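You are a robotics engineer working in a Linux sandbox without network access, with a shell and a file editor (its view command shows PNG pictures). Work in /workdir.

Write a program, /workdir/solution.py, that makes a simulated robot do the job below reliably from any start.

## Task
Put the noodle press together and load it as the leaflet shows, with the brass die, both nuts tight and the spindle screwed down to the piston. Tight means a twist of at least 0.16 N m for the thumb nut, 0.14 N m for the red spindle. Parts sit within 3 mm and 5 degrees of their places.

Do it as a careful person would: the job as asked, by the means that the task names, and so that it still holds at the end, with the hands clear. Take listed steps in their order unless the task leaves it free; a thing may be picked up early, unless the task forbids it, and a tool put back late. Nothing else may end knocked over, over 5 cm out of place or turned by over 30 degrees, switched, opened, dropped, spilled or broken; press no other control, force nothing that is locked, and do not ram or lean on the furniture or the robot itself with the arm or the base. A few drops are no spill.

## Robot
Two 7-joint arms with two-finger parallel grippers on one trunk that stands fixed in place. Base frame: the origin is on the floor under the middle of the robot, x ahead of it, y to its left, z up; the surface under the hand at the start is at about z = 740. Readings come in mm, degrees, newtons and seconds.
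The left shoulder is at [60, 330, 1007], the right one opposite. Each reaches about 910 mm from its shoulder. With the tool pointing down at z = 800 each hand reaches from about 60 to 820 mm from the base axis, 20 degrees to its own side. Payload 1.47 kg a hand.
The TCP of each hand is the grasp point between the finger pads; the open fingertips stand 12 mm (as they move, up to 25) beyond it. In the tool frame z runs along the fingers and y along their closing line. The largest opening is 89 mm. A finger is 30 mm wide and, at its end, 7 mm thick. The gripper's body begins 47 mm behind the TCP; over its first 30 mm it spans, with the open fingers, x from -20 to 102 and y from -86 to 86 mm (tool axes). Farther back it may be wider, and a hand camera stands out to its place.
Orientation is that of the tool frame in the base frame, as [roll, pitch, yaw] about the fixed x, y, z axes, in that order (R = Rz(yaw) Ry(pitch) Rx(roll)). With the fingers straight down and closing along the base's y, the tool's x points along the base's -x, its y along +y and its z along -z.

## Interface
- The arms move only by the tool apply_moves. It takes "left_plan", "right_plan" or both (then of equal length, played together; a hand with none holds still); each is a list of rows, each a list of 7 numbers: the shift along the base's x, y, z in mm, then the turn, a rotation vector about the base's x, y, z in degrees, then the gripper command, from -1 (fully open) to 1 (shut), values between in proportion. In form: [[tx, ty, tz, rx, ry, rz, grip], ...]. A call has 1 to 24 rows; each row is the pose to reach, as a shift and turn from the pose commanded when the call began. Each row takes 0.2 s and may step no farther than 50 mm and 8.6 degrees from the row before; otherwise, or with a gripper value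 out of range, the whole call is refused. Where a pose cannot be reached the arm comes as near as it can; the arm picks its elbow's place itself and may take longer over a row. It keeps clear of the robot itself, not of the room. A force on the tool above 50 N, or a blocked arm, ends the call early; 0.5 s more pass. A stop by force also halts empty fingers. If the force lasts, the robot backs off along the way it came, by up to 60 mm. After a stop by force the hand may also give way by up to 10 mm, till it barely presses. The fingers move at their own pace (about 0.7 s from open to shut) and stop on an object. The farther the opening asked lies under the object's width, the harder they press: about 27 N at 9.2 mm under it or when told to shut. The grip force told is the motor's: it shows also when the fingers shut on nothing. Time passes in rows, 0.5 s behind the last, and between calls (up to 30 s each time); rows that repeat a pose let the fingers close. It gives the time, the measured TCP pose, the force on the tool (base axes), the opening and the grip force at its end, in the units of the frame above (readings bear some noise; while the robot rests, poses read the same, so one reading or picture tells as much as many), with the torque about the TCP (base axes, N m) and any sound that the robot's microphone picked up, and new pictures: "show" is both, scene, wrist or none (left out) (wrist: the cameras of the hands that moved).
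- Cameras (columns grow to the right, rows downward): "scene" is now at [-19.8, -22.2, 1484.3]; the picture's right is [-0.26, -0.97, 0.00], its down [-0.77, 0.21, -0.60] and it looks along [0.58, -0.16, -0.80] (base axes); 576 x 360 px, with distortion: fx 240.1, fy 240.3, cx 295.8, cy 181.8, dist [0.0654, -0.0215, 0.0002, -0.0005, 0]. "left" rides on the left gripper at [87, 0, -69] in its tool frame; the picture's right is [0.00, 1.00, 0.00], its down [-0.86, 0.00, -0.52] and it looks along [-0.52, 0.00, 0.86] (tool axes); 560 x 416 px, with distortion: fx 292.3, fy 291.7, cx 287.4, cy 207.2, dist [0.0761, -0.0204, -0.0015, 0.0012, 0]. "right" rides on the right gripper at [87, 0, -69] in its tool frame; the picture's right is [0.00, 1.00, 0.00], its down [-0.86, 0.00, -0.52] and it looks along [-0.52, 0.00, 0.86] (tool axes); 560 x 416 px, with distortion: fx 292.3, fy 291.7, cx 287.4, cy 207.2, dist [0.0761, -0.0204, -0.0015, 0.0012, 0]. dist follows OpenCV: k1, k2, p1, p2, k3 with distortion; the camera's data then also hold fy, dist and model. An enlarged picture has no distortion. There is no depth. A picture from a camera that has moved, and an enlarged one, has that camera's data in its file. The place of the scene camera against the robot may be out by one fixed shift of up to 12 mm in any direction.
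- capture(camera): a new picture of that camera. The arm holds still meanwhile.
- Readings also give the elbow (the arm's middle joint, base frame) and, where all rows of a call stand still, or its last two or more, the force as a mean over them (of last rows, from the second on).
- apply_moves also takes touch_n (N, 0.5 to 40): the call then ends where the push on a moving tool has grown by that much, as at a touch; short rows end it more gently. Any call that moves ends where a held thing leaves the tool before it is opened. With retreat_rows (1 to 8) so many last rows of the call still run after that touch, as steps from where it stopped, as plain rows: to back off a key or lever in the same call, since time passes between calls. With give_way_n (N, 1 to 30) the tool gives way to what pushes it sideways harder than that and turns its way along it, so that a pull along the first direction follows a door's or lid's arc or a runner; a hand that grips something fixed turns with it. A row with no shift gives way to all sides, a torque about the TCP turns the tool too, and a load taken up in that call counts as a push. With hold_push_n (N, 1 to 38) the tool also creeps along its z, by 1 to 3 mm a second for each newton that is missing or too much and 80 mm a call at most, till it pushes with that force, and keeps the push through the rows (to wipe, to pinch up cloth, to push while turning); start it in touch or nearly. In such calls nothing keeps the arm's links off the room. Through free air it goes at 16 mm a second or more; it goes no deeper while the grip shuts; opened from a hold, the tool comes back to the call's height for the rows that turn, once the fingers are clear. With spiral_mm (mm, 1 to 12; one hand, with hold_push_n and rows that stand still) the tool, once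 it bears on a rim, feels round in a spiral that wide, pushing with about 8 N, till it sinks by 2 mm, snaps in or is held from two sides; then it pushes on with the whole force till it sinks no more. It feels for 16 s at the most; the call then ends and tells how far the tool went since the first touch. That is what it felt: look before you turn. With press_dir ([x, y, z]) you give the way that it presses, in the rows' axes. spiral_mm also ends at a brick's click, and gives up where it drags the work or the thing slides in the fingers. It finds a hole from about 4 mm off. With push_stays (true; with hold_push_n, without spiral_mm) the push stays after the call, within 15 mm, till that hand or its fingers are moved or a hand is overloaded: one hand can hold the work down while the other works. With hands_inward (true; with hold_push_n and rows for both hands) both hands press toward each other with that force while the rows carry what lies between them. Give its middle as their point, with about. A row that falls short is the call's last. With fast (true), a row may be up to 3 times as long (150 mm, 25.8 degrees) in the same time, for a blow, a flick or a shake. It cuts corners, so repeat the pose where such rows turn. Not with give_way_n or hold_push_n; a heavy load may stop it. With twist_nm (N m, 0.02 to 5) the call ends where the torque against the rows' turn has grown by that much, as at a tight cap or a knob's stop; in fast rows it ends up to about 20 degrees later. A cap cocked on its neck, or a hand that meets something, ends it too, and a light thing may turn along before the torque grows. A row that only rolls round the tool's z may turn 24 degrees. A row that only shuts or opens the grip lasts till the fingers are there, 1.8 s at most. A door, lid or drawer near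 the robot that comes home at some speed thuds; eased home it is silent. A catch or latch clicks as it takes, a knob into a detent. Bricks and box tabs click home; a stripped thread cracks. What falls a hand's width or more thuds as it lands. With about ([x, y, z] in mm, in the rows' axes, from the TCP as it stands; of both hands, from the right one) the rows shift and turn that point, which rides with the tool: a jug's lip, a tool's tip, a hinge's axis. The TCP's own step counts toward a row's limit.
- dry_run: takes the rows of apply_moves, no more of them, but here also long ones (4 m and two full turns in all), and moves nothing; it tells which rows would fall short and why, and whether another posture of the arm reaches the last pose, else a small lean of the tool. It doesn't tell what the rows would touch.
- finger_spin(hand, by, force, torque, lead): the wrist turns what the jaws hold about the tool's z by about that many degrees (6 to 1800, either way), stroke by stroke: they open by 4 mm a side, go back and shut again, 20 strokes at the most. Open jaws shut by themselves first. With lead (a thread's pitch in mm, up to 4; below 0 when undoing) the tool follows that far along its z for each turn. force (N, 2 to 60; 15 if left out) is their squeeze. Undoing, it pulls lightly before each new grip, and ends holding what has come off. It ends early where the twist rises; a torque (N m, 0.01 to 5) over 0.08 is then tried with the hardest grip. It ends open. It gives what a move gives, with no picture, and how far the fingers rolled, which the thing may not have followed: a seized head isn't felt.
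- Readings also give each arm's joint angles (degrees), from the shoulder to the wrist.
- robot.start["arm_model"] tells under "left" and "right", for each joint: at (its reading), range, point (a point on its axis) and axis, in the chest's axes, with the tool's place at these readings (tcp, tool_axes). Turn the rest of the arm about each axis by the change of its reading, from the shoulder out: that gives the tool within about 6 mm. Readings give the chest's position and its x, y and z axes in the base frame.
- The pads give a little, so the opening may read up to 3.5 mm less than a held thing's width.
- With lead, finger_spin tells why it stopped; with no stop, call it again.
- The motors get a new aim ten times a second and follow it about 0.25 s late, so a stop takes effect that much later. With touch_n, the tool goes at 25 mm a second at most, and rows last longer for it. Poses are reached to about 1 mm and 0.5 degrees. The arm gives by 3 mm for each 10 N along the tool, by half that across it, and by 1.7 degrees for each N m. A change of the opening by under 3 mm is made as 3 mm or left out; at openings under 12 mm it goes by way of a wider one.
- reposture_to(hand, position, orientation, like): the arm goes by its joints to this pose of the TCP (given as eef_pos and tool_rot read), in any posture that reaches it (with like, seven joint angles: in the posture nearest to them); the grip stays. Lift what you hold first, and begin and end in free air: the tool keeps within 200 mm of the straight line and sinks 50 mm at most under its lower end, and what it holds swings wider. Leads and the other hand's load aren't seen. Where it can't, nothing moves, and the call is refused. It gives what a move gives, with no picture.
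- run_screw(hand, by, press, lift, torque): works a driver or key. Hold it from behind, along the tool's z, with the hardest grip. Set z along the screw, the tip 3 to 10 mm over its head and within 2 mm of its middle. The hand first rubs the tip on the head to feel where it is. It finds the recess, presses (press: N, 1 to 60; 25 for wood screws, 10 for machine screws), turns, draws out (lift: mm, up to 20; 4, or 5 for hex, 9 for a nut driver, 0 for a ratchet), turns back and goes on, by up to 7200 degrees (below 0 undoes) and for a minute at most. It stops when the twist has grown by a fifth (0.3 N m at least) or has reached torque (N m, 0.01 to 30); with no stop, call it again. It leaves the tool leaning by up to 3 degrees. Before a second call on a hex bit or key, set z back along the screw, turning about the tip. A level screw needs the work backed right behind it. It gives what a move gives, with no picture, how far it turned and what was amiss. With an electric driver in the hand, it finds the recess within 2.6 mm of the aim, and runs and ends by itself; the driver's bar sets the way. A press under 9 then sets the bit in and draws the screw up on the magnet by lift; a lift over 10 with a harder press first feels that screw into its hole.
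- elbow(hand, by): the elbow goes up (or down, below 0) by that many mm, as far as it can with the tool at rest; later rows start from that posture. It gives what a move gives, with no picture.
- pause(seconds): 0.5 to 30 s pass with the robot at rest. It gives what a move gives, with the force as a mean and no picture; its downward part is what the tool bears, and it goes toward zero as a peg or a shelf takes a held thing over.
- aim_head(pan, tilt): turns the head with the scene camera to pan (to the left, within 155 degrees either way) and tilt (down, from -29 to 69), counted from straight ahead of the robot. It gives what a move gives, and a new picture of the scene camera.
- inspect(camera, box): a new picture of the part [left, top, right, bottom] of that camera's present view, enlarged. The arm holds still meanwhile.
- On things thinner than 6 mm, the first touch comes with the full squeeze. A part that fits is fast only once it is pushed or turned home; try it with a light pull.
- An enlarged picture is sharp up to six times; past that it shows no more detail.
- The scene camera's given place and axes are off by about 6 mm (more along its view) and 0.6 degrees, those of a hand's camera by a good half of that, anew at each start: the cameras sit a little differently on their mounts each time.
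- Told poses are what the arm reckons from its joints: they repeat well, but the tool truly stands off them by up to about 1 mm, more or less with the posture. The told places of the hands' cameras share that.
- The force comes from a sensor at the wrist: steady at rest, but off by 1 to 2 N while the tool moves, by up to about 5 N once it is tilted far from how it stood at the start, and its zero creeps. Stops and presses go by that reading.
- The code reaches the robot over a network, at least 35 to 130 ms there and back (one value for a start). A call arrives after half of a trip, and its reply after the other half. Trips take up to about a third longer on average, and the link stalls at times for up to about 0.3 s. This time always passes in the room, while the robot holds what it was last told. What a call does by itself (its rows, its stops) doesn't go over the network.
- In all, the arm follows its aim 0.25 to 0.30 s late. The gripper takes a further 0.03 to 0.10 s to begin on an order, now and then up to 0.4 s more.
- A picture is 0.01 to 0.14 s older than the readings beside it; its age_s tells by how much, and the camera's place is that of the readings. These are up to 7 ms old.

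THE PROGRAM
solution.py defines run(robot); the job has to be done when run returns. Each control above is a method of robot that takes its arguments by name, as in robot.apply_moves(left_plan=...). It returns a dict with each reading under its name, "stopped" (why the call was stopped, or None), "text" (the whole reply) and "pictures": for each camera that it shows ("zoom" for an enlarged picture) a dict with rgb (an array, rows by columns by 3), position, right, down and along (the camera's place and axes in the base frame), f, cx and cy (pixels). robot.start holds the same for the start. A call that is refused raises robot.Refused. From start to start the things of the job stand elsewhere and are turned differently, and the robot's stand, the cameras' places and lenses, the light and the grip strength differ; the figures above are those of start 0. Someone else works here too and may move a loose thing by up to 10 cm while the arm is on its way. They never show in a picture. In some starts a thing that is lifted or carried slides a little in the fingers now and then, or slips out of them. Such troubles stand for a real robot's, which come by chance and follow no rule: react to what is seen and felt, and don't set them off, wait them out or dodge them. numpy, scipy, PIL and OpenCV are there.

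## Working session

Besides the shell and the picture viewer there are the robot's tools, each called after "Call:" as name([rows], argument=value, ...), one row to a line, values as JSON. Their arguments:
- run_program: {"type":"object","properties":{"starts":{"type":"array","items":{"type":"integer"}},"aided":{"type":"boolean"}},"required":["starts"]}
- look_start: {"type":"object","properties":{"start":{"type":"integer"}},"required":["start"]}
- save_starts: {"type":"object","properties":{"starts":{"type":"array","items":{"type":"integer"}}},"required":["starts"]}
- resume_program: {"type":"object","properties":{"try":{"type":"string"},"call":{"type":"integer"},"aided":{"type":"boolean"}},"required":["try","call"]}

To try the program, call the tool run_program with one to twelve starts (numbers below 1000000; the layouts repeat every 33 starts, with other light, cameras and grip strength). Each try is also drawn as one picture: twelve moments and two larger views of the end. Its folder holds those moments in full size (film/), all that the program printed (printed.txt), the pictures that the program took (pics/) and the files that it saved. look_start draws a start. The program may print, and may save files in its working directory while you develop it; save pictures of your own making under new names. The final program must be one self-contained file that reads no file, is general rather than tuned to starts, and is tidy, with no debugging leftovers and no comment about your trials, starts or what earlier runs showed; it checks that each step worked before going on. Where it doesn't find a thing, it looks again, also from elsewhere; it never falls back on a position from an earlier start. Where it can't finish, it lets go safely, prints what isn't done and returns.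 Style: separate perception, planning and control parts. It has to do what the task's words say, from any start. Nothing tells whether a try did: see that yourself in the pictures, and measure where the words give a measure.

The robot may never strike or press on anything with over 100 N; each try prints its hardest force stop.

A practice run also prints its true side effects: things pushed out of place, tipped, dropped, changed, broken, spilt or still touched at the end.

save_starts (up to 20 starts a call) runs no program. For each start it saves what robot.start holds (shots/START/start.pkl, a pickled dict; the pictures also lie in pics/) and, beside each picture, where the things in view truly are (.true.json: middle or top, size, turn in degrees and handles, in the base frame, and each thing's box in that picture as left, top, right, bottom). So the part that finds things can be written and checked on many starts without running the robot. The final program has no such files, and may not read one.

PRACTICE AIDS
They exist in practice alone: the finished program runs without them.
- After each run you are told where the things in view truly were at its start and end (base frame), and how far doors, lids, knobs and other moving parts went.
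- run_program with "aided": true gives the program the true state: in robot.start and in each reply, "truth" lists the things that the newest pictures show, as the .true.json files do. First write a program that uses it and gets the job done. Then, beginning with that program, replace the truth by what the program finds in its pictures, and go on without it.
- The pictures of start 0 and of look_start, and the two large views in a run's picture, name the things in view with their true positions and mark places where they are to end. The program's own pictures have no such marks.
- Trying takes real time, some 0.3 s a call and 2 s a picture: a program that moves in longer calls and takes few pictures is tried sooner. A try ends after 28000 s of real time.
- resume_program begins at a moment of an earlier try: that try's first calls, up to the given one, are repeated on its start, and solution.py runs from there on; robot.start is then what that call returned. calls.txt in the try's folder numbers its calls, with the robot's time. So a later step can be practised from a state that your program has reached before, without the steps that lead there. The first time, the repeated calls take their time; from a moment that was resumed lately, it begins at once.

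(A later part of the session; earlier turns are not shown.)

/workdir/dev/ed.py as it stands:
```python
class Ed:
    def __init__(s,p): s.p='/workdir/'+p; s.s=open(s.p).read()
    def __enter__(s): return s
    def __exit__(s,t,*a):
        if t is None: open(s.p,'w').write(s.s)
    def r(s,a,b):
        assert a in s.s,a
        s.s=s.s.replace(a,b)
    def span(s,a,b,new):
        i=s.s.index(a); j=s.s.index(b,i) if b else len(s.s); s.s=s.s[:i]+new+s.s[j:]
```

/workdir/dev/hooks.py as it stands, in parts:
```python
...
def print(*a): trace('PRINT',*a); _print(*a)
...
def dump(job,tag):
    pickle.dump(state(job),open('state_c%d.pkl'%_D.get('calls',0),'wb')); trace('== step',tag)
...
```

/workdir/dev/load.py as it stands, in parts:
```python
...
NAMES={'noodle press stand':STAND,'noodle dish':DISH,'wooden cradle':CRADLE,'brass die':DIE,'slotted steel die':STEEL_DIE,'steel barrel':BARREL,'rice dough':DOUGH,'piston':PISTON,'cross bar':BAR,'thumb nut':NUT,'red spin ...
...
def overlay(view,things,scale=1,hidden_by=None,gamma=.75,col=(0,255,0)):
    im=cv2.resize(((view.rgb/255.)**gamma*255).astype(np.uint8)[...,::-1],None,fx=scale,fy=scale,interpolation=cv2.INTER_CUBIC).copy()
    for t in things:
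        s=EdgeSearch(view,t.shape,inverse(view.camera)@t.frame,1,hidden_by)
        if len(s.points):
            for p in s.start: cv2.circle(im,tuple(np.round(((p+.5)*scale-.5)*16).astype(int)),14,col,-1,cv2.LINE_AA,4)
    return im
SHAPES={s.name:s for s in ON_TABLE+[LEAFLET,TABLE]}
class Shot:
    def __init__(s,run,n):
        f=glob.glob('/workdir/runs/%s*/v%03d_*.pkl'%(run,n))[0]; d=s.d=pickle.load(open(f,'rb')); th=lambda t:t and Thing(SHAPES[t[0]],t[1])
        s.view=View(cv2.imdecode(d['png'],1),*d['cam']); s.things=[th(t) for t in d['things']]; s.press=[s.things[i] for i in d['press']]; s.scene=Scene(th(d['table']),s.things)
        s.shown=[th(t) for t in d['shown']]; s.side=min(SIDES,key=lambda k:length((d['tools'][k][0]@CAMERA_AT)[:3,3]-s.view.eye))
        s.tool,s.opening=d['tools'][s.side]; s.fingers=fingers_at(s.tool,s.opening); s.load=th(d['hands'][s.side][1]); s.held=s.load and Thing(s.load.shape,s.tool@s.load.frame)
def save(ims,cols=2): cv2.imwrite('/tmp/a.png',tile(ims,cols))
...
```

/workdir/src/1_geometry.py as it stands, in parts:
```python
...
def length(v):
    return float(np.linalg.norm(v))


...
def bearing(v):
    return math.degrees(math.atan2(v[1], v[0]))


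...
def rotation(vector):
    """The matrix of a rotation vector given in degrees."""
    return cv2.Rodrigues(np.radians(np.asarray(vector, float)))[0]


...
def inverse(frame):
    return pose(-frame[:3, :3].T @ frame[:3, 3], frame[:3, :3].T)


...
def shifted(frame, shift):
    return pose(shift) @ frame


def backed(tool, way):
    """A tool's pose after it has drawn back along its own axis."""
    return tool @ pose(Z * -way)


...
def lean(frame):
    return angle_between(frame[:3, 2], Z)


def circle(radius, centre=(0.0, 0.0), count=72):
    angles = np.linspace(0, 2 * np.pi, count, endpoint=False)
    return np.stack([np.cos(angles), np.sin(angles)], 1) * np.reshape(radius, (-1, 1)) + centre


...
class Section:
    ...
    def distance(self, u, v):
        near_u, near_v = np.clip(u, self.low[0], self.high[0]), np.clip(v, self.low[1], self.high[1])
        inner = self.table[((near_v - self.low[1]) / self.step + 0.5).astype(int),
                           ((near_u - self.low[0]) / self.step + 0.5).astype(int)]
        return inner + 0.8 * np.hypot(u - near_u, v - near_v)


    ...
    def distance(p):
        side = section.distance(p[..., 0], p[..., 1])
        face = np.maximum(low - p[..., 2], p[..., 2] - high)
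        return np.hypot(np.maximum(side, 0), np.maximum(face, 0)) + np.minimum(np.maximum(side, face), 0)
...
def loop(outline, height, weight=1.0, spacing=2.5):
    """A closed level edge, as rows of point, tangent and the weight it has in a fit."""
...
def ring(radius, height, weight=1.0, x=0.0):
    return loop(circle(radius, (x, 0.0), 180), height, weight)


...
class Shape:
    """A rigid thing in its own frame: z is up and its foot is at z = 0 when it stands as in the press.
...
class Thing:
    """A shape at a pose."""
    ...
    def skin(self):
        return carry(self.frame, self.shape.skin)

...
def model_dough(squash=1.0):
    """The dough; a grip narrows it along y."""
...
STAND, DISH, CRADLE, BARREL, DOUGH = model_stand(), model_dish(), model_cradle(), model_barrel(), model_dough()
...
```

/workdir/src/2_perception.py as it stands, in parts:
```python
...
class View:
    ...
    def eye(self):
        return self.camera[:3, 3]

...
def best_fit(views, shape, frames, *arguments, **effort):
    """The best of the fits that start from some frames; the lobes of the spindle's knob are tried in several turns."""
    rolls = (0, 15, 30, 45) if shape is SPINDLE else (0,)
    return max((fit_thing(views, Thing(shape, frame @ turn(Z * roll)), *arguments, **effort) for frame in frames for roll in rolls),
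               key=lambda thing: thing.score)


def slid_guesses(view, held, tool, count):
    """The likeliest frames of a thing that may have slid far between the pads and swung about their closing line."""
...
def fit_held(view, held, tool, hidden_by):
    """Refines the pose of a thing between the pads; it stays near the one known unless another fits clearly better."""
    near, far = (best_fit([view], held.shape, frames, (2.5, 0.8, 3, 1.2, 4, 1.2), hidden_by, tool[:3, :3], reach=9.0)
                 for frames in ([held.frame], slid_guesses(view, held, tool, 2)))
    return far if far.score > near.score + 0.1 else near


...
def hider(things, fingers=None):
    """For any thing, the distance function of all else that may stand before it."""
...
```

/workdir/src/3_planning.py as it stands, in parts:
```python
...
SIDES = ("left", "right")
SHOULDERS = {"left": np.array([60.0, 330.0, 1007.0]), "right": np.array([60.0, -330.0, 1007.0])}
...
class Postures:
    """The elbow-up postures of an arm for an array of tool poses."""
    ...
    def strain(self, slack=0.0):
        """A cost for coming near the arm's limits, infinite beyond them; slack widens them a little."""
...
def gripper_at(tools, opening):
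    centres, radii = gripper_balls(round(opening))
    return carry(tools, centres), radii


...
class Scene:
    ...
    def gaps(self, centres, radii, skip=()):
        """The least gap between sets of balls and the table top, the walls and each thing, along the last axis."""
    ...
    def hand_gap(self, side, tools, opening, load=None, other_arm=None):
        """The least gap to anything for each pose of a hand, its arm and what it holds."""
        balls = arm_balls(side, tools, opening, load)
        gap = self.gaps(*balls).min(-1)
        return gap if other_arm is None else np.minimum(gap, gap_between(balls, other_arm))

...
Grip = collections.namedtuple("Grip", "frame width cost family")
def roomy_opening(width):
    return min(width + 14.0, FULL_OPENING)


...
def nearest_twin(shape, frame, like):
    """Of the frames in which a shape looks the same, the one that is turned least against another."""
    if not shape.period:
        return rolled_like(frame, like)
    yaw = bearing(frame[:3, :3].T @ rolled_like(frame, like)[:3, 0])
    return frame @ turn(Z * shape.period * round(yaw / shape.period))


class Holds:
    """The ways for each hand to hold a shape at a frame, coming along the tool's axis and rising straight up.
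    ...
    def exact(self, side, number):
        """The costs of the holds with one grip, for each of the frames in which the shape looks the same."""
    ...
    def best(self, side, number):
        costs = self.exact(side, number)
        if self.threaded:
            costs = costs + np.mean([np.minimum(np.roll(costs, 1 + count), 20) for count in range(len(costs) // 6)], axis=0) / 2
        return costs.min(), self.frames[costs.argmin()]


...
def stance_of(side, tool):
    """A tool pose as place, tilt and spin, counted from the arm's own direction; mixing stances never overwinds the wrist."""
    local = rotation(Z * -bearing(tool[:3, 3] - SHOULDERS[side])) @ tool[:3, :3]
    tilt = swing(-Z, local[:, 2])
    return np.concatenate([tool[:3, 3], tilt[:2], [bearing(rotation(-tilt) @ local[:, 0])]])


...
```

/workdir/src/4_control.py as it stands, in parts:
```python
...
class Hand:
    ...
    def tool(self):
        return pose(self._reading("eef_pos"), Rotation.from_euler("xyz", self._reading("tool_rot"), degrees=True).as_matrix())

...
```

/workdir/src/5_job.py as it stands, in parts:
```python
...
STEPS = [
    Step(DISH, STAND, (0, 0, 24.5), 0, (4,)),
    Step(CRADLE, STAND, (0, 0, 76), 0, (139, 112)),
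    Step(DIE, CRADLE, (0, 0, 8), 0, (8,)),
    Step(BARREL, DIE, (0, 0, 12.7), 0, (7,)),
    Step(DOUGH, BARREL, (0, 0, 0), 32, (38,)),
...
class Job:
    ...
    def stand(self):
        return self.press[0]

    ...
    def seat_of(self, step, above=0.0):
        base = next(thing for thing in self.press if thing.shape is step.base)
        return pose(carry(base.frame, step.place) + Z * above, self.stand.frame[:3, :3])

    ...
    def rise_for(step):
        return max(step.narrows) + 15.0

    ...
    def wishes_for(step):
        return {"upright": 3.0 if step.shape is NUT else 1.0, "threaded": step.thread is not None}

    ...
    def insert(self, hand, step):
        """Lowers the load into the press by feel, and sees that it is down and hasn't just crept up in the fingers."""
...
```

```bash
cd /workdir && cat >> dev/load.py <<'EOF'
def last_shot(run,call):
    fs=sorted(glob.glob('/workdir/runs/%s*/v*.pkl'%run)); best=None
    for f in fs:
        if pickle.load(open(f,'rb'))['calls']<=call: best=int(f.split('/v')[-1][:3])
    return Shot(run,best)
def job_of(s):
    job=Job.__new__(Job); job.scene=s.scene; job.press=s.press; return job
EOF
cat > /tmp/r1.py <<'EOF'
exec(open('/workdir/dev/load.py').read())
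for run,call,k in (('026_start11',194,6),('026_start14',225,7),('026_start18',252,7),('026_start12',90,2)):
    s=last_shot(run,call); job=job_of(s); step=STEPS[k]; rise=job.rise_for(step)
    H=Holds(s.scene,step.shape,job.seat_of(step,step.fall),rise,grips=[Grip(inverse(s.load.frame),s.opening,0,None)],**job.wishes_for(step))
    print(run,s.side,'exact',H.exact(s.side,0),'\n costs',H.costs[s.side][0],'\n floor',H.floor[0])
    cost,goal=H.best(s.side,0)
    if not np.isfinite(cost):
        for i in np.flatnonzero(np.isfinite(H.costs[s.side][0])):
            t=H.tools[0,i]; print(i,s.scene.gaps(*gripper_at(np.array([backed(t,w) for w in (0,20,40,75)]),roomy_opening(s.opening))).min(0), s.scene.gaps(*gripper_at(t[None],s.opening)).min(0))
        continue
    aim=nearest_twin(step.shape,job.seat_of(step,step.fall+rise),goal)@inverse(s.load.frame)
    aside=0 if step.shape.period!=180 else step.shape.skin[:,1].max()+12
    end=shifted(aim,aside*goal[:3,1]*np.sign(goal[:3,1]@(SHOULDERS[s.side]-goal[:3,3])))
    print(' start',stance_of(s.side,s.tool),Postures(s.side,s.tool).joints,Postures(s.side,s.tool).reach,'\n end',stance_of(s.side,end),Postures(s.side,end).joints,Postures(s.side,end).reach)
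    print(' gaps',s.scene.hand_gap(s.side,np.array([s.tool,end]),s.opening,s.load))
    ts=np.array([shifted(s.tool,Z*h) for h in range(0,300,20)]); P=Postures(s.side,ts)
    print(' up reach',P.reach,'\n strain',P.strain(1),'\n gap',s.scene.hand_gap(s.side,ts,s.opening,s.load))
    ts=np.array([shifted(end,Z*h) for h in range(0,100,20)]); P=Postures(s.side,ts)
    print(' end reach',P.reach,'\n strain',P.strain(1),'\n gap',s.scene.hand_gap(s.side,ts,s.opening,s.load))
EOF
python3 /tmp/r1.py
```

```text
026_start11 right exact [1.99  inf] 
 costs [1.88  inf] 
 floor [0.01 0.01]
 start [ 782.7  -192.9   809.9   -28.71   -9.03  -72.89] [ 19.01  64.9    0.    47.29 -32.71  66.37  94.2 ] 634.297178014732 
 end [ 559.91    0.89 1001.05  -19.77  -22.83  -40.55] [ 39.58   9.93   0.   107.31 -31.03  45.52  65.31] 481.99970544203853
 gaps [30.   17.53]
 up reach [634.3  634.9  636.09 637.86 640.21 643.12 646.55 650.54 655.38 660.77 666.71 673.17 680.15 687.62 695.58] 
 strain [1.77 1.8  1.88 2.02 2.2   inf  inf  inf  inf  inf  inf  inf  inf  inf  inf] 
 gap [30. 30. 30. 30. 30. 30. 30. 30. 30. 30. 30. 30. 30. 30. 30.]
 end reach [482.   489.4  497.53 506.35 515.81] 
 strain [0. 0. 0. 0. 0.] 
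 gap [17.53 30.   30.   30.   30.  ]
026_start14 right exact [0.75 0.78 0.99 1.64 2.72  inf  inf  inf  inf  inf  inf  inf 3.7  2.57 1.84 1.5  1.31 1.19 1.09 0.99 0.91 0.85 0.8  0.77] 
 costs [0.53 0.55 0.76 1.41 2.49  inf  inf  inf  inf  inf  inf  inf 3.48 2.34 1.62 1.28 1.09 0.97 0.86 0.77 0.69 0.63 0.58 0.55] 
 floor [0.13 0.13 0.13 0.13 0.13 0.13 0.13 0.13 0.13 0.13 0.13 0.13 0.13 0.13 0.13 0.13 0.13 0.13 0.13 0.13 0.13 0.13 0.13 0.13]
 start [721.7  -53.8  812.     3.72  -3.37  52.43] [ 21.54  59.97   0.    51.68   4.17  65.11 -55.19] 628.6211162581382 
 end [ 581.46  -29.96 1001.52    4.31   -2.76   61.83] [ 28.29  23.08   0.    81.59   4.59  72.74 -64.72] 566.1969236691108
 gaps [30.   15.34]
 up reach [628.62 630.42 632.84 635.89 639.54 643.8  648.64 654.06 660.05 666.58 673.64 681.22 689.29 697.84 706.86] 
 strain [1.29 1.42 1.59 1.83 2.13  inf  inf  inf  inf  inf  inf  inf  inf  inf  inf] 
 gap [30. 30. 30. 30. 30. 30. 30. 30. 30. 30. 30. 30. 30. 30. 30.]
 end reach [566.2  574.85 584.05 593.79 604.03] 
 strain [0.   0.   0.   0.01 0.17] 
 gap [15.34 30.   30.   30.   30.  ]
026_start18 right exact [0.96 1.15 1.47 2.05 3.05 4.42  inf  inf  inf  inf  inf  inf 5.91 4.31 3.07 2.26 1.8  1.47 1.25 1.1  1.   0.92 0.88 0.88] 
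 costs [0.73 0.93 1.24 1.82 2.82 4.19  inf  inf  inf  inf  inf  inf 5.68 4.08 2.85 2.04 1.58 1.24 1.02 0.87 0.77 0.7  0.65 0.65] 
 floor [0.13 0.13 0.13 0.13 0.13 0.13 0.13 0.13 0.13 0.13 0.13 0.13 0.13 0.13 0.13 0.13 0.13 0.13 0.13 0.13 0.13 0.13 0.13 0.13]
 start [698.8  -57.1  812.5    4.97  -0.57  82.27] [ 21.61  56.     0.    58.09   5.47  65.56 -86.04] 618.6903968792573 
 end [ 583.54    3.54 1001.94    2.99   -4.01   35.58] [ 31.4   26.25   0.    77.1    3.21  72.71 -37.53] 578.1195732039196
 gaps [30.   15.34]
 up reach [618.69 620.65 623.25 626.48 630.32 634.77 639.81 645.43 651.61 658.35 665.63 673.42 681.71 690.48 699.71] 
 strain [0.72 0.82 0.96 1.16 1.41 1.74 2.15  inf  inf  inf  inf  inf  inf  inf  inf] 
 gap [30. 30. 30. 30. 30. 30. 30. 30. 30. 30. 30. 30. 30. 30. 30.]
 end reach [578.12 586.56 595.54 605.06 615.08] 
 strain [0.   0.   0.03 0.2  0.55] 
 gap [15.34 30.   30.   30.   30.  ]
026_start12 left exact [inf inf inf inf inf inf inf inf inf inf inf inf inf inf inf inf inf inf inf inf inf inf inf inf] 
 costs [inf inf inf inf inf inf inf inf inf inf inf inf inf inf inf inf inf inf inf inf inf inf inf inf] 
 floor [inf inf inf inf inf inf inf inf inf inf inf inf inf inf inf inf inf inf inf inf inf inf inf inf]
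```

```bash
cd /workdir && python3 - <<'EOF'
import glob,re
for f in sorted(glob.glob('runs/02[456]_*/log.txt')):
    seq=[]
    for l in open(f):
        if ' stroke ' in l: seq=['|'+l.split()[-1]]
        if ' creep ' in l: seq.append(l.split()[-1])
        if 'tight at' in l: print(f[5:16],'nut' if 'nut' in l else 'SPI',' '.join(s.replace('0.','.') for s in seq[-22:]))
EOF
grep -il "crack" runs/*/printed.txt runs/*/log.txt runs/*/calls.txt | head
```

```text
024_start4/ nut |-.15 .22 .19 .29
025_start1/ nut |-.10 .23 .28
025_start1/ nut |.07 .24 .29
025_start1/ SPI |-.23 .24
025_start3/ nut |.08 .20 .18 .24 .29
025_start3/ nut |-.02 .12 .16 .12 .11 .21 .14 .19 .29
025_start3/ SPI |-.16 .17 .18 .20 .20 .22 .23 .23 .46
025_start4/ nut |.02 .16 .19 .25 .31
025_start4/ nut |.02 .33
025_start7/ nut |-.01 .28
025_start7/ nut |-.14 .15 .32
025_start7/ SPI |-.16 .17 .18 .21 .23 .26
025_start8/ nut |-.12 .25 .25 .27 .29
025_start8/ nut |.02 .21 .27 .30
025_start8/ SPI |-.17 .19 .20 .21 .23 .24 .25
026_start10 nut |-.18 .21 .24 .31
026_start10 nut |-.08 .32
026_start10 SPI |.22 .31
026_start12 nut |-.04 .26 .35
026_start12 nut |-.17 .18 .39
026_start12 SPI |-.16 .24 .22 .24 .46
026_start13 nut |-.13 .23 .28
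026_start13 nut |-.17 .29
026_start13 SPI |-.21 .22 .24 .26 .25 .24 .66
026_start15 nut |-.06 .17 .26 .30
026_start15 nut |.00 .28
026_start15 SPI |-.20 .21 .20 .24 .23 .21 .48
026_start16 nut |-.11 .24 .27 .24 .35
026_start16 nut |.11 .26 .34
026_start16 SPI |-.20 .23 .25 .26 .25 .31
026_start18 nut |-.03 .33
026_start18 nut |-.06 .31
026_start18 SPI |-.20 .22 .22 .25 .25 .23 .51
026_start6/ nut |-.07 .20 .26 .27 .37
026_start6/ nut |-.04 .21 .20 .20 .28 .28
026_start6/ SPI |-.16 .23 .26 .26 .28
026_start9/ nut |-.23 .25 .28 .35
```

```bash
cd /workdir && cat > dev/endstate.py <<'EOF'
import glob,pickle,sys,numpy as np
np.set_printoptions(precision=1,suppress=True)
for d in sorted(sum([glob.glob('/workdir/runs/%s*'%a) for a in sys.argv[1:]],[])):
    fs=sorted(glob.glob(d+'/v*.pkl')); last={}
    for f in fs:
        for q in pickle.load(open(f,'rb'))['truth'] or []:
            last[q['name']+(str(int(q['centre'][0]+q['centre'][1]>sum(last['noodle press stand']['centre'][:2]))) if 'nut' in q['name'] and 'noodle press stand' in last else '')]=q
    if not last: continue
    s=np.array(last['noodle press stand']['centre']); out=[]
    for n in('noodle dish','wooden cradle','brass die','steel barrel','rice dough','piston','cross bar','red spindle'):
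        if n in last:
            v=np.array(last[n]['centre'])-s
            if np.hypot(*v[:2])<20: out.append('%s %.1f(%.1f)'%(n.split()[-1][:4],np.hypot(*v[:2]),last[n]['centre'][2]))
    print(d.split('/')[-1].ljust(12),' '.join(out))
print(last['steel barrel'])
EOF
python3 dev/endstate.py 025 026
```

```text
025_start0   dish 1.0(783.0) crad 0.0(824.0) die 0.0(834.0) barr 1.0(872.0) doug 1.0(863.0) pist 1.4(907.0) bar 1.0(936.0)
025_start1   dish 1.0(783.0) crad 1.4(824.0) die 1.4(834.0) barr 2.2(872.0) doug 4.2(863.0) pist 2.2(907.0) bar 0.0(936.0) spin 0.0(958.0)
025_start3   dish 2.0(783.0) crad 0.0(824.0) die 1.0(834.0) barr 1.0(872.0) doug 2.0(863.0) pist 0.0(907.0) bar 0.0(936.0) spin 0.0(957.0)
025_start4   dish 1.0(783.0) crad 1.0(824.0) die 1.4(834.0) barr 2.0(872.0) doug 3.0(863.0) pist 2.0(907.0) bar 0.0(936.0)
025_start7   dish 1.0(783.0) crad 0.0(824.0) die 1.0(834.0) barr 1.0(872.0) doug 1.4(863.0) pist 1.0(907.0) bar 1.0(936.0) spin 1.0(958.0)
025_start8   dish 1.0(783.0) crad 0.0(824.0) die 1.0(834.0) barr 1.0(872.0) doug 2.8(863.0) pist 1.0(907.0) bar 1.0(936.0) spin 1.0(957.0)
026_start10  dish 2.0(783.0) crad 0.0(824.0) die 1.0(834.0) barr 1.0(872.0) doug 1.4(863.0) pist 1.0(907.0) bar 1.0(936.0) spin 1.0(958.0)
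026_start11  dish 1.0(783.0) crad 0.0(824.0) die 1.4(834.0) barr 1.4(872.0) doug 1.0(863.0) pist 2.2(907.0)
026_start12  dish 1.0(783.0) crad 0.0(824.0) die 1.0(834.0) barr 1.0(873.0) doug 2.2(863.0) pist 1.0(907.0) bar 1.0(936.0) spin 1.0(957.0)
026_start13  dish 1.4(783.0) crad 0.0(824.0) die 1.0(834.0) barr 1.4(872.0) doug 2.0(863.0) pist 1.4(907.0) bar 1.0(936.0) spin 1.0(957.0)
026_start14  dish 1.4(783.0) crad 1.0(824.0) die 0.0(834.0) barr 1.0(872.0) doug 0.0(863.0) pist 1.4(908.0) bar 1.4(936.0)
026_start15  dish 1.0(783.0) crad 0.0(824.0) die 0.0(834.0) barr 1.0(872.0) doug 1.0(863.0) pist 1.4(907.0) bar 0.0(936.0) spin 0.0(957.0)
026_start16  dish 1.0(783.0) crad 1.0(824.0) die 2.0(834.0) barr 3.2(872.0) doug 3.0(863.0) pist 3.0(907.0) bar 1.0(936.0) spin 1.0(957.0)
026_start17  dish 1.0(783.0) crad 1.0(824.0) die 1.4(834.0) barr 1.4(872.0) doug 3.6(960.0)
026_start18  dish 1.4(783.0) crad 1.0(824.0) die 0.0(834.0) barr 0.0(872.0) doug 1.0(863.0) pist 1.0(907.0) bar 1.0(936.0) spin 1.0(957.0)
026_start5   dish 1.0(783.0) crad 0.0(824.0) die 1.0(834.0) barr 2.2(872.0) doug 3.2(863.0) pist 2.0(907.0)
026_start6   dish 2.0(783.0) crad 1.0(824.0) die 1.0(834.0) barr 1.4(872.0) doug 2.8(863.0) pist 1.4(907.0) bar 1.0(936.0) spin 1.0(957.0)
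026_start9   dish 1.4(783.0) crad 0.0(824.0) die 1.0(834.0) barr 2.0(872.0) doug 2.2(863.0) pist 1.0(907.0) bar 1.0(936.0)
{'name': 'steel barrel', 'centre': [685.0, 152.0, 872.0], 'size': [48.0, 48.0, 70.0], 'yaw': -145.0, 'tilt': 0, 'foot_top_z': [837.0, 907.0]}
```

```bash
cd /workdir && cat > /tmp/r2.py <<'EOF'
exec(open('/workdir/dev/load.py').read())
TN={v.name:k for k,v in NAMES.items()}
res=collections.defaultdict(list)
for d in sorted(glob.glob('/workdir/runs/02[56]_*')):
    fs=sorted(glob.glob(d+'/v*.pkl')); D=[(f.split('_')[-1][:-4],pickle.load(open(f,'rb'))) for f in fs]
    for i,(tag,q) in enumerate(D):
        if tag!='press': continue
        side=[s for s in SIDES if q['hands'][s][1]]
        if not side: continue
        side=side[0]; name,fr=q['hands'][side][1]; tool=q['tools'][side][0]; T={t['name']:np.array(t['centre']) for t in q['truth']}
        if name=='thumb nut' or TN[name] not in T or 'noodle press stand' not in T: continue
        A=rotation(Z*bearing(tool[:3,0]))
        held=Thing(SHAPES[name],tool@fr); stand=Thing(STAND,q['shown'][0][1])
        e1=A.T@(held.centre-T[TN[name]]); e2=A.T@(stand.centre-T['noodle press stand'])
        nxt=[p for t,p in D[i+1:i+6] if t=='placed']
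        if not nxt: continue
        T2={t['name']:np.array(t['centre']) for t in nxt[0]['truth']}
        if TN[name] not in T2: continue
        res[name].append(np.concatenate([e1,e2,(A.T@(T2[TN[name]]-T['noodle press stand']))[:2],(T2[TN[name]]-T['noodle press stand'])[:2]]))
print('load err xyz | press err xyz | result tool xy | base xy')
for n,r in res.items(): print(n.ljust(10),len(r),np.mean(r,0),'\n          sd',np.std(r,0))
EOF
python3 /tmp/r2.py
```

```text
load err xyz | press err xyz | result tool xy | base xy
dish       18 [-1.16 -0.   -1.28 -0.04 -0.01  0.57  1.04  0.04  0.33 -0.22] 
          sd [0.65 0.68 0.61 0.53 0.46 0.19 0.47 0.69 0.94 0.85]
cradle     18 [-0.36  0.11 -0.38 -0.13  0.31  0.22  0.08  0.15  0.    0.  ] 
          sd [0.51 0.5  0.41 0.65 0.8  0.66 0.61 0.61 0.58 0.67]
brass die  17 [-0.55 -0.12 -0.11 -0.08  0.2   0.17  0.64  0.23  0.65 -0.24] 
          sd [0.34 0.51 0.49 0.35 0.79 0.27 0.64 0.7  0.68 0.64]
barrel     18 [-0.15 -0.12 -0.11  0.04 -0.05  0.19  0.48 -0.14  0.61 -0.17] 
          sd [0.41 0.61 0.38 0.39 0.83 0.26 0.81 0.88 0.76 0.83]
dough      17 [-0.51 -0.1  -0.79  0.18 -0.03  0.04  0.5  -0.71  1.   -0.41] 
          sd [0.55 0.56 0.5  0.59 0.8  0.35 1.28 1.63 1.5  1.29]
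piston     17 [-0.58 -0.11 -0.79  0.3  -0.05  0.16  1.28 -0.2   1.18  0.12] 
          sd [0.7  0.64 1.05 0.56 0.66 0.38 0.58 0.67 0.71 0.76]
cross bar  15 [-0.27  0.17 -0.11 -0.11  0.37  0.27  0.22  0.22  0.4   0.33] 
          sd [0.6  0.59 0.57 0.48 0.78 0.46 0.62 0.62 0.49 0.6 ]
spindle    7 [-0.05 -0.46  0.52  0.07 -0.14  0.11  0.03 -0.29  0.43  0.14] 
          sd [1.22 0.97 0.54 0.87 0.56 0.3  0.25 0.65 0.49 0.35]
```

```bash
cd /workdir && cat > /tmp/e.py <<'EOF'
import sys; sys.path.insert(0,'/workdir/dev')
from ed import Ed
with Ed('src/1_geometry.py') as e:
    e.r('''    tilts: the turns about its x axis with which it may rest on the table, the usual one first.
    """

    def __init__(self, name, solids, edges, shafts=(), spots=(), colour=None, period=0, tilts=(0,)):
        self.name, self.solids, self.shafts, self.colour = name, solids, shafts, colour
        self.period, self.tilts = period, tilts
''','''    tilts: the turns about its x axis with which it may rest on the table, the usual one first;
    squash: the factor by which its shafts are narrowed along y.
    """

    def __init__(self, name, solids, edges, shafts=(), spots=(), colour=None, period=0, tilts=(0,), squash=1.0):
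        self.name, self.solids, self.shafts, self.colour = name, solids, shafts, colour
        self.period, self.tilts, self.squash = period, tilts, squash
''')
    e.r('''            towards = eye[:2] - (x, 0.0)
''','''            towards = (eye[0] - x, eye[1] / self.squash)
''')
    e.r('''radius * math.sin(angle), z, 0, 0, 1, weight)''','''self.squash * radius * math.sin(angle), z, 0, 0, 1, weight)''')
    e.r('''    return Shape("dough", [lambda p: solid(p / (1, squash, 1))], edges, [(0, 19.7 * squash, 3, 50, 1.0)], spots, "cream", tilts=(0, 90))''',
        '''    return Shape("dough", [lambda p: solid(p / (1, squash, 1))], edges, [(0, 19.7, 3, 50, 1.0)], spots, "cream",
                 tilts=(0, 90), squash=squash)''')
EOF
python3 /tmp/e.py; cat > /tmp/r3.py <<'EOF'
exec(open('/workdir/dev/load.py').read())
ims=[]
for run,n in (('026_start17',34),('026_start17',35),('026_start17',37),('026_start5',0),('026_start6',0),('026_start15',0)):
    if not n:
        n=[int(f.split('/v')[-1][:3]) for f in sorted(glob.glob('/workdir/runs/%s/v*_load.pkl'%run)) if pickle.load(open(f,'rb'))['shown'][0][0]=='dough'][1]
    s=Shot(run,n); h=s.held; h.shape=model_dough(s.opening/39.4)
    hb=hider(s.press,s.fingers); t=fit_held(s.view,h,s.tool,hb); T=[q for q in s.d['truth'] if 'rice dough' in q['name']][0]
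    print(run,n,s.opening,s.tool[:3,:3].T@(t.centre-T['centre']),lean(t.frame),t.score,T['size'])
    ims.append(overlay(s.view,[t],1,hb(t)))
save(ims,3)
EOF
python3 /tmp/r3.py
```

```text
026_start17 34 30.4 [ 1.29 -0.19  0.55] 0.6632449575531388 0.8636031150817871 [39.0, 39.0, 53.0]
026_start17 35 30.4 [ 0.83 -0.89  1.05] 0.36447918756116576 0.760475218296051 [39.0, 39.0, 53.0]
026_start17 37 30.4 [ 1.51 -0.34  0.85] 0.29422040061220756 0.745035707950592 [39.0, 39.0, 53.0]
026_start5 32 32.0 [ 0.04 -0.71  0.12] 0.464280806358825 0.7057616710662842 [39.0, 39.0, 53.0]
026_start6 35 34.0 [-0.89  0.51  0.24] 0.6993689954291424 0.7832232117652893 [39.0, 39.0, 53.0]
026_start15 32 33.7 [1.08 1.47 0.75] 0.11048233685375863 0.7742801904678345 [39.0, 39.0, 53.0]
```

View /tmp/a.png

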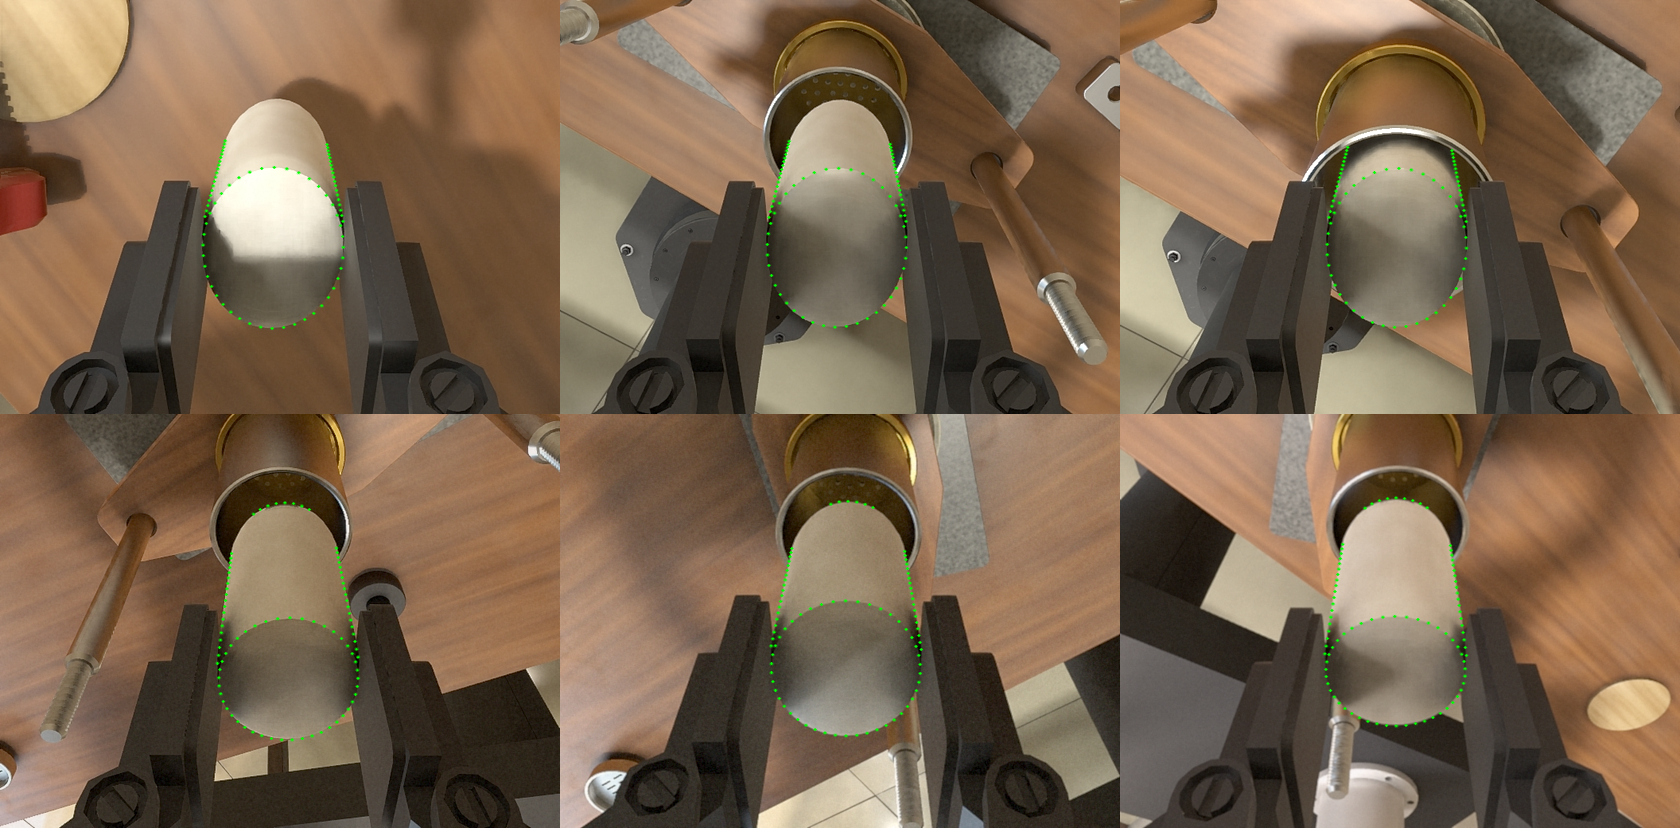

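```bash
cd /workdir && cat > /tmp/e.py <<'EOF'
import sys; sys.path.insert(0,'/workdir/dev')
from ed import Ed
with Ed('src/1_geometry.py') as e:
    e.r('''    edges = [loop(circle(18.9) * (1, squash), z) for z in (1, 51.8)]''','''    edges = [loop(circle(radius) * (1, squash), z, weight) for radius, z, weight in ((19.3, 2.0, 1.5), (18.8, 51.8, 1.0))]''')
    e.r('''(17.5, 0), (19.7, 2.5), (19.7, 50.5), (17.5, 53)''','''(17.5, 0), (19.4, 2.5), (19.4, 50.5), (17.5, 53)''')
    e.r("ring(20.2, 16.2), ring(20.6, 1.2, 0.7), ring(8.9, 33.2)","ring(20.05, 16.2), ring(20.5, 1.2, 0.7), ring(8.8, 33.2)")
    e.r("ring(45.3, 37.3), ring(42.1, 37.6, 0.5)","ring(44.9, 37.3), ring(41.7, 37.6, 0.5)")
    e.r("ring(28.5, 19.1), ring(26, 19.8, 0.6), ring(24.6, 18, 0.6), ring(24.7, 12.3, 0.4), ring(28.5, 8, 0.4)","ring(28.35, 19.1), ring(25.85, 19.8, 0.6), ring(24.5, 18, 0.6), ring(24.55, 12.3, 0.4), ring(28.35, 8, 0.4)")
EOF
python3 /tmp/e.py; cat > dev/loads.py <<'EOF'
exec(open('/workdir/dev/load.py').read())
import multiprocessing as mp
cv2.setNumThreads(1)
TN={v.name:k for k,v in NAMES.items()}
def one(f):
    s=Shot(f.split('/')[-2]+'/../'+f.split('/')[-2][:-1]+'['+f.split('/')[-2][-1]+']',0) if 0 else None
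    s=Shot.__new__(Shot); Shot.read(s,f)
    if s.load is None: return None
    h=s.held; name=h.shape.name
    if h.shape is DOUGH: h.shape=model_dough(s.opening/39.4)
    T=[np.array(q['centre']) for q in s.d['truth'] if q['name']==TN[name]]
    if not T: return None
    T=min(T,key=lambda c:length(c-h.centre))
    inp=min(p.distance(h.skin).min() for p in s.press)<3
    hb=hider(s.press if inp else [],s.fingers)
    near,far=(best_fit([s.view],h.shape,fr,(2.5,.8,3,1.2,4,1.2),hb,s.tool[:3,:3],reach=9.) for fr in ([h.frame],slid_guesses(s.view,h,s.tool,2)))
    A=rotation(Z*bearing(s.tool[:3,0]))
    return f,name,inp,near.score,far.score,A.T@(near.centre-T),A.T@(far.centre-T),length(near.centre-h.centre),length(T-h.centre)
if __name__=='__main__':
    fs=sorted(sum([glob.glob('/workdir/runs/%s*/v*_load.pkl'%a) for a in sys.argv[1:]],[]))
    with mp.Pool(2) as p: R=[r for r in p.map(one,fs) if r]
    pickle.dump(R,open('/tmp/loads.pkl','wb'))
    for n in sorted({r[1] for r in R}):
        g=[r for r in R if r[1]==n and r[8]<4]; e=np.array([r[5] for r in g]); print(n.ljust(10),len(g),e.mean(0),e.std(0),'score',np.percentile([r[3] for r in g],[0,10,50]))
    for r in R:
        if r[8]>4 or (r[4]>r[3]+0.02 and length(r[6])>3) or length(r[5])>3.5: print(r[0][14:-9],r[1],int(r[2]),'near %.2f far %.2f errs %.1f %.1f moved %.1f true %.1f'%(r[3],r[4],length(r[5]),length(r[6]),r[7],r[8]))
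EOF
python3 - <<'EOF'
import sys; sys.path.insert(0,'/workdir/dev')
from ed import Ed
with Ed('dev/load.py') as e:
    e.r("""        f=glob.glob('/workdir/runs/%s*/v%03d_*.pkl'%(run,n))[0]; d=s.d""","""        s.read(sorted(glob.glob('/workdir/runs/%s*/v%03d_*.pkl'%(run,n)),key=lambda f:len(f.split('/')[3]))[0])
    def read(s,f):
        d=s.d""")
    e.r("fs=sorted(glob.glob('/workdir/runs/%s*/v*.pkl'%run)); best","fs=sorted(glob.glob('/workdir/runs/%s/v*.pkl'%run)); best")
with Ed('dev/loads.py') as e: e.span("    s=Shot(f.split","    s=Shot.__new__","")
EOF
export OMP_NUM_THREADS=1 OPENBLAS_NUM_THREADS=1; time python3 dev/loads.py 025 026
```

```text
barrel     54 [-0.29 -0.06  0.05] [0.5  0.59 0.41] score [0.69 0.76 0.83]
brass die  67 [-0.2  -0.16  0.51] [0.41 0.49 0.3 ] score [0.63 0.76 0.82]
cradle     56 [-0.49 -0.04 -0.35] [0.52 0.49 0.42] score [0.53 0.57 0.63]
cross bar  67 [-0.2   0.09 -0.22] [0.55 0.63 0.48] score [0.59 0.66 0.73]
dish       54 [-0.46 -0.13 -0.48] [0.75 0.81 0.61] score [0.67 0.71 0.76]
dough      54 [ 0.11 -0.01 -0.24] [0.92 0.61 0.63] score [0.47 0.69 0.76]
piston     50 [-0.26 -0.02 -0.85] [0.84 0.61 0.69] score [0.57 0.64 0.78]
spindle    43 [-0.06 -0.27  0.35] [1.15 1.4  0.73] score [0.52 0.57 0.78]
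thumb nut  97 [-0.39 -0.1   0.09] [0.55 0.64 0.4 ] score [0.7  0.86 0.87]
025_start1/v070 spindle 0 near 0.56 far 0.59 errs 4.3 5.7 moved 3.2 true 1.3
025_start3/v036 dough 0 near 0.81 far 0.81 errs 0.8 0.7 moved 4.6 true 5.0
025_start3/v043 piston 0 near 0.67 far 0.66 errs 4.0 9.2 moved 5.9 true 8.6
025_start8/v011 cradle 0 near 0.71 far 0.71 errs 1.3 1.5 moved 5.3 true 5.2
026_start10/v073 spindle 0 near 0.72 far 0.71 errs 3.9 3.9 moved 0.7 true 4.0
026_start10/v076 spindle 1 near 0.71 far 0.59 errs 3.9 6.8 moved 0.6 true 3.8
026_start12/v090 spindle 0 near 0.52 far 0.55 errs 1.5 6.9 moved 0.4 true 1.3
026_start13/v046 piston 1 near 0.59 far 0.61 errs 2.0 13.7 moved 1.5 true 1.4
026_start14/v003 dish 0 near 0.68 far 0.68 errs 4.3 4.5 moved 2.6 true 2.4
026_start16/v073 spindle 0 near 0.52 far 0.53 errs 4.0 4.1 moved 0.8 true 3.8
026_start16/v074 spindle 0 near 0.50 far 0.49 errs 3.9 6.6 moved 0.7 true 4.0
026_start16/v076 spindle 1 near 0.56 far 0.53 errs 4.2 5.2 moved 0.4 true 4.1
026_start17/v003 dish 0 near 0.72 far 0.73 errs 5.1 5.6 moved 2.6 true 2.7
026_start17/v037 dough 1 near 0.74 far 0.80 errs 1.7 4.0 moved 0.3 true 1.6
026_start17/v038 dough 0 near 0.45 far 0.68 errs 4.5 23.7 moved 0.3 true 4.5
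026_start17/v039 dough 0 near 0.47 far 0.86 errs 4.1 0.8 moved 0.4 true 3.8
026_start17/v041 dough 1 near 0.40 far 0.64 errs 19.8 3.1 moved 3.7 true 17.6
026_start17/v042 dough 0 near 0.52 far 0.67 errs 10.7 2.3 moved 2.3 true 9.4
026_start17/v043 dough 0 near 0.56 far 0.51 errs 15.0 20.4 moved 2.1 true 12.9
026_start17/v044 dough 0 near 0.58 far 0.55 errs 15.4 25.1 moved 1.9 true 13.5
026_start17/v045 dough 0 near 0.58 far 0.60 errs 15.3 3.3 moved 1.5 true 13.7
026_start17/v046 dough 0 near 0.58 far 0.55 errs 15.4 26.8 moved 1.7 true 13.6
026_start17/v047 dough 0 near 0.58 far 0.54 errs 15.3 25.9 moved 1.6 true 13.7
026_start17/v048 dough 0 near 0.58 far 0.55 errs 15.4 25.5 moved 1.6 true 13.7
026_start17/v049 dough 0 near 0.58 far 0.54 errs 15.3 25.7 moved 1.7 true 13.7
real	2m52.300s
user	5m29.599s
sys	0m8.238s
```

```bash
cd /workdir && python3 - <<'EOF'
import pickle,numpy as np
np.set_printoptions(precision=1,suppress=True)
R=pickle.load(open('/tmp/loads.pkl','rb'))
for r in R:
    if r[1] in('dish','piston','dough') and np.linalg.norm(r[5])>2.2 and not('start17/v04' in r[0]): print(r[0][14:-9],r[1],int(r[2]),'%.2f %.2f'%r[3:5],r[5],r[6])
EOF
for s in 14 17; do awk '/== step 0/{f=1} /== step 1/{f=0} f' runs/026_start$s/log.txt | cut -c1-130 | grep -v " J "; done
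cat > /tmp/r3.py <<'EOF'
exec(open('/workdir/dev/load.py').read())
ims=[]
for run,n in (('026_start14',3),('026_start17',3),('025_start3',43),('026_start16',73),('026_start10',73),('026_start13',46)):
    s=Shot(run,n); h=s.held
    hb=hider([],s.fingers); t=fit_held(s.view,h,s.tool,hb)
    ims.append(overlay(s.view,[t],1,hb(t)))
save(ims,3)
EOF
python3 /tmp/r3.py
```

```text
025_start3/v043 piston 0 0.67 0.66 [2.3 0.2 3.3] [ 0.6 -0.3 -9.2]
025_start3/v045 piston 1 0.70 0.61 [ 2.  -0.   2.1] [-0.5 -0.1  1.9]
026_start11/v041 piston 1 0.71 0.63 [-1.5  0.  -2.2] [ 9.6  0.2 13. ]
026_start14/v003 dish 0 0.68 0.68 [-2.1 -3.  -2.4] [-2.3 -3.1 -2.4]
026_start16/v044 piston 1 0.64 0.45 [ 2.6  0.5 -0.3] [-0.9  0.3 -0.6]
026_start17/v003 dish 0 0.72 0.73 [-2.2 -2.8 -3.6] [-2.5 -3.1 -3.9]
026_start17/v038 dough 0 0.45 0.68 [-3.1  0.6  3.2] [ -0.8   0.5 -23.7]
026_start17/v039 dough 0 0.47 0.86 [-3.7  0.4  1.9] [ 0.7  0.1 -0.4]
026_start9/v004 dish 0 0.78 0.78 [-1.8  1.6 -0.6] [-1.8  1.6 -0.6]
026_start9/v006 dish 1 0.79 0.79 [-1.7  1.6 -0.2] [-1.7  1.6 -0.2]
[36 80s] == step 0
[36 80s] plans dish [('Carry', (2.3), 'right', (0, 5, 0))]
[38 110s] look dish [(([-0.65, -0.22,  0.2 ]), 0.84, 2.1, 0.43, 0.0), (([ -3.98, -11.64,   0.91]), 0.5, 1.19, 0.0, 180.0)]
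[38 110s]       err [-0.02 -0.83 -0.86]
[43 117s] closed dish 6.90 27.7 push [-0.5  0.1  0.2]
[45 119s]       err [-0.03 -1.5  -1.41]
[45 119s] load [-0.95 -1.14  0.28] [-0.79 -0.91  0.05] 0.68 depth 14.00
[47 124s]       err [ 0.21 -1.08 -1.24]
[47 124s] load [ 0.62 -0.3  -0.66] [ 0.13  0.33 -0.01] 0.78 depth 15.00
[48 124s] press [ 0.   -0.17  0.04] -0.25 0.49
[52 130s] lower left -1.42
[53 130s]       err [ 0.16 -0.4  -0.57]
[53 130s] load [ 0.12 -0.04 -0.46] [-0.11 -0.07  0.01] 0.80 depth 15.00
[53 130s] inserted -0.91
[56 134s] press [-0.8   0.85 -1.49] 0.83 0.53
[57 134s] placed dish [-0.23 -0.14 -0.4 ] 0.16 0.86
[57 134s]       err [-0.07 -0.12 -1.54]
[36 80s] == step 0
[36 80s] plans dish [('Carry', (2.6), 'left', (0, 0, 0))]
[38 110s] look dish [(([ 0.3 , -0.38,  0.5 ]), 0.9, 2.27, 0.67, 0.0), (([-5.9 , -8.25,  1.51]), 0.49, 1.12, 0.0, 180.0)]
[38 110s]       err [-0.14 -0.14 -1.16]
[43 118s] closed dish 5.90 27.8 push [0.4 0.1 0.1]
[45 119s]       err [-0.94 -1.12 -2.3 ]
[45 119s] load [-0.45 -1.38  0.56] [-0.31 -0.79 -0.02] 0.76 depth 13.00
[48 129s]       err [-0.41  0.45 -1.09]
[48 129s] load [ 0.32 -0.34 -0.74] [0.32 0.13 0.01] 0.79 depth 14.00
[49 129s] press [ 0.14 -0.32 -0.29] -0.00 0.60
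[53 136s] lower left -1.45
[54 136s]       err [-0.12  0.59 -0.92]
[54 136s] load [ 0.02  0.12 -0.44] [-0.13 -0.09  0.  ] 0.82 depth 15.00
[54 136s] inserted -0.93
[57 140s] press [ 0.12 -0.26 -1.41] 0.05 0.62
[58 140s] placed dish [-0.04 -0.12 -0.09] 0.26 0.88
[58 140s]       err [ 0.11  0.39 -1.48]
```

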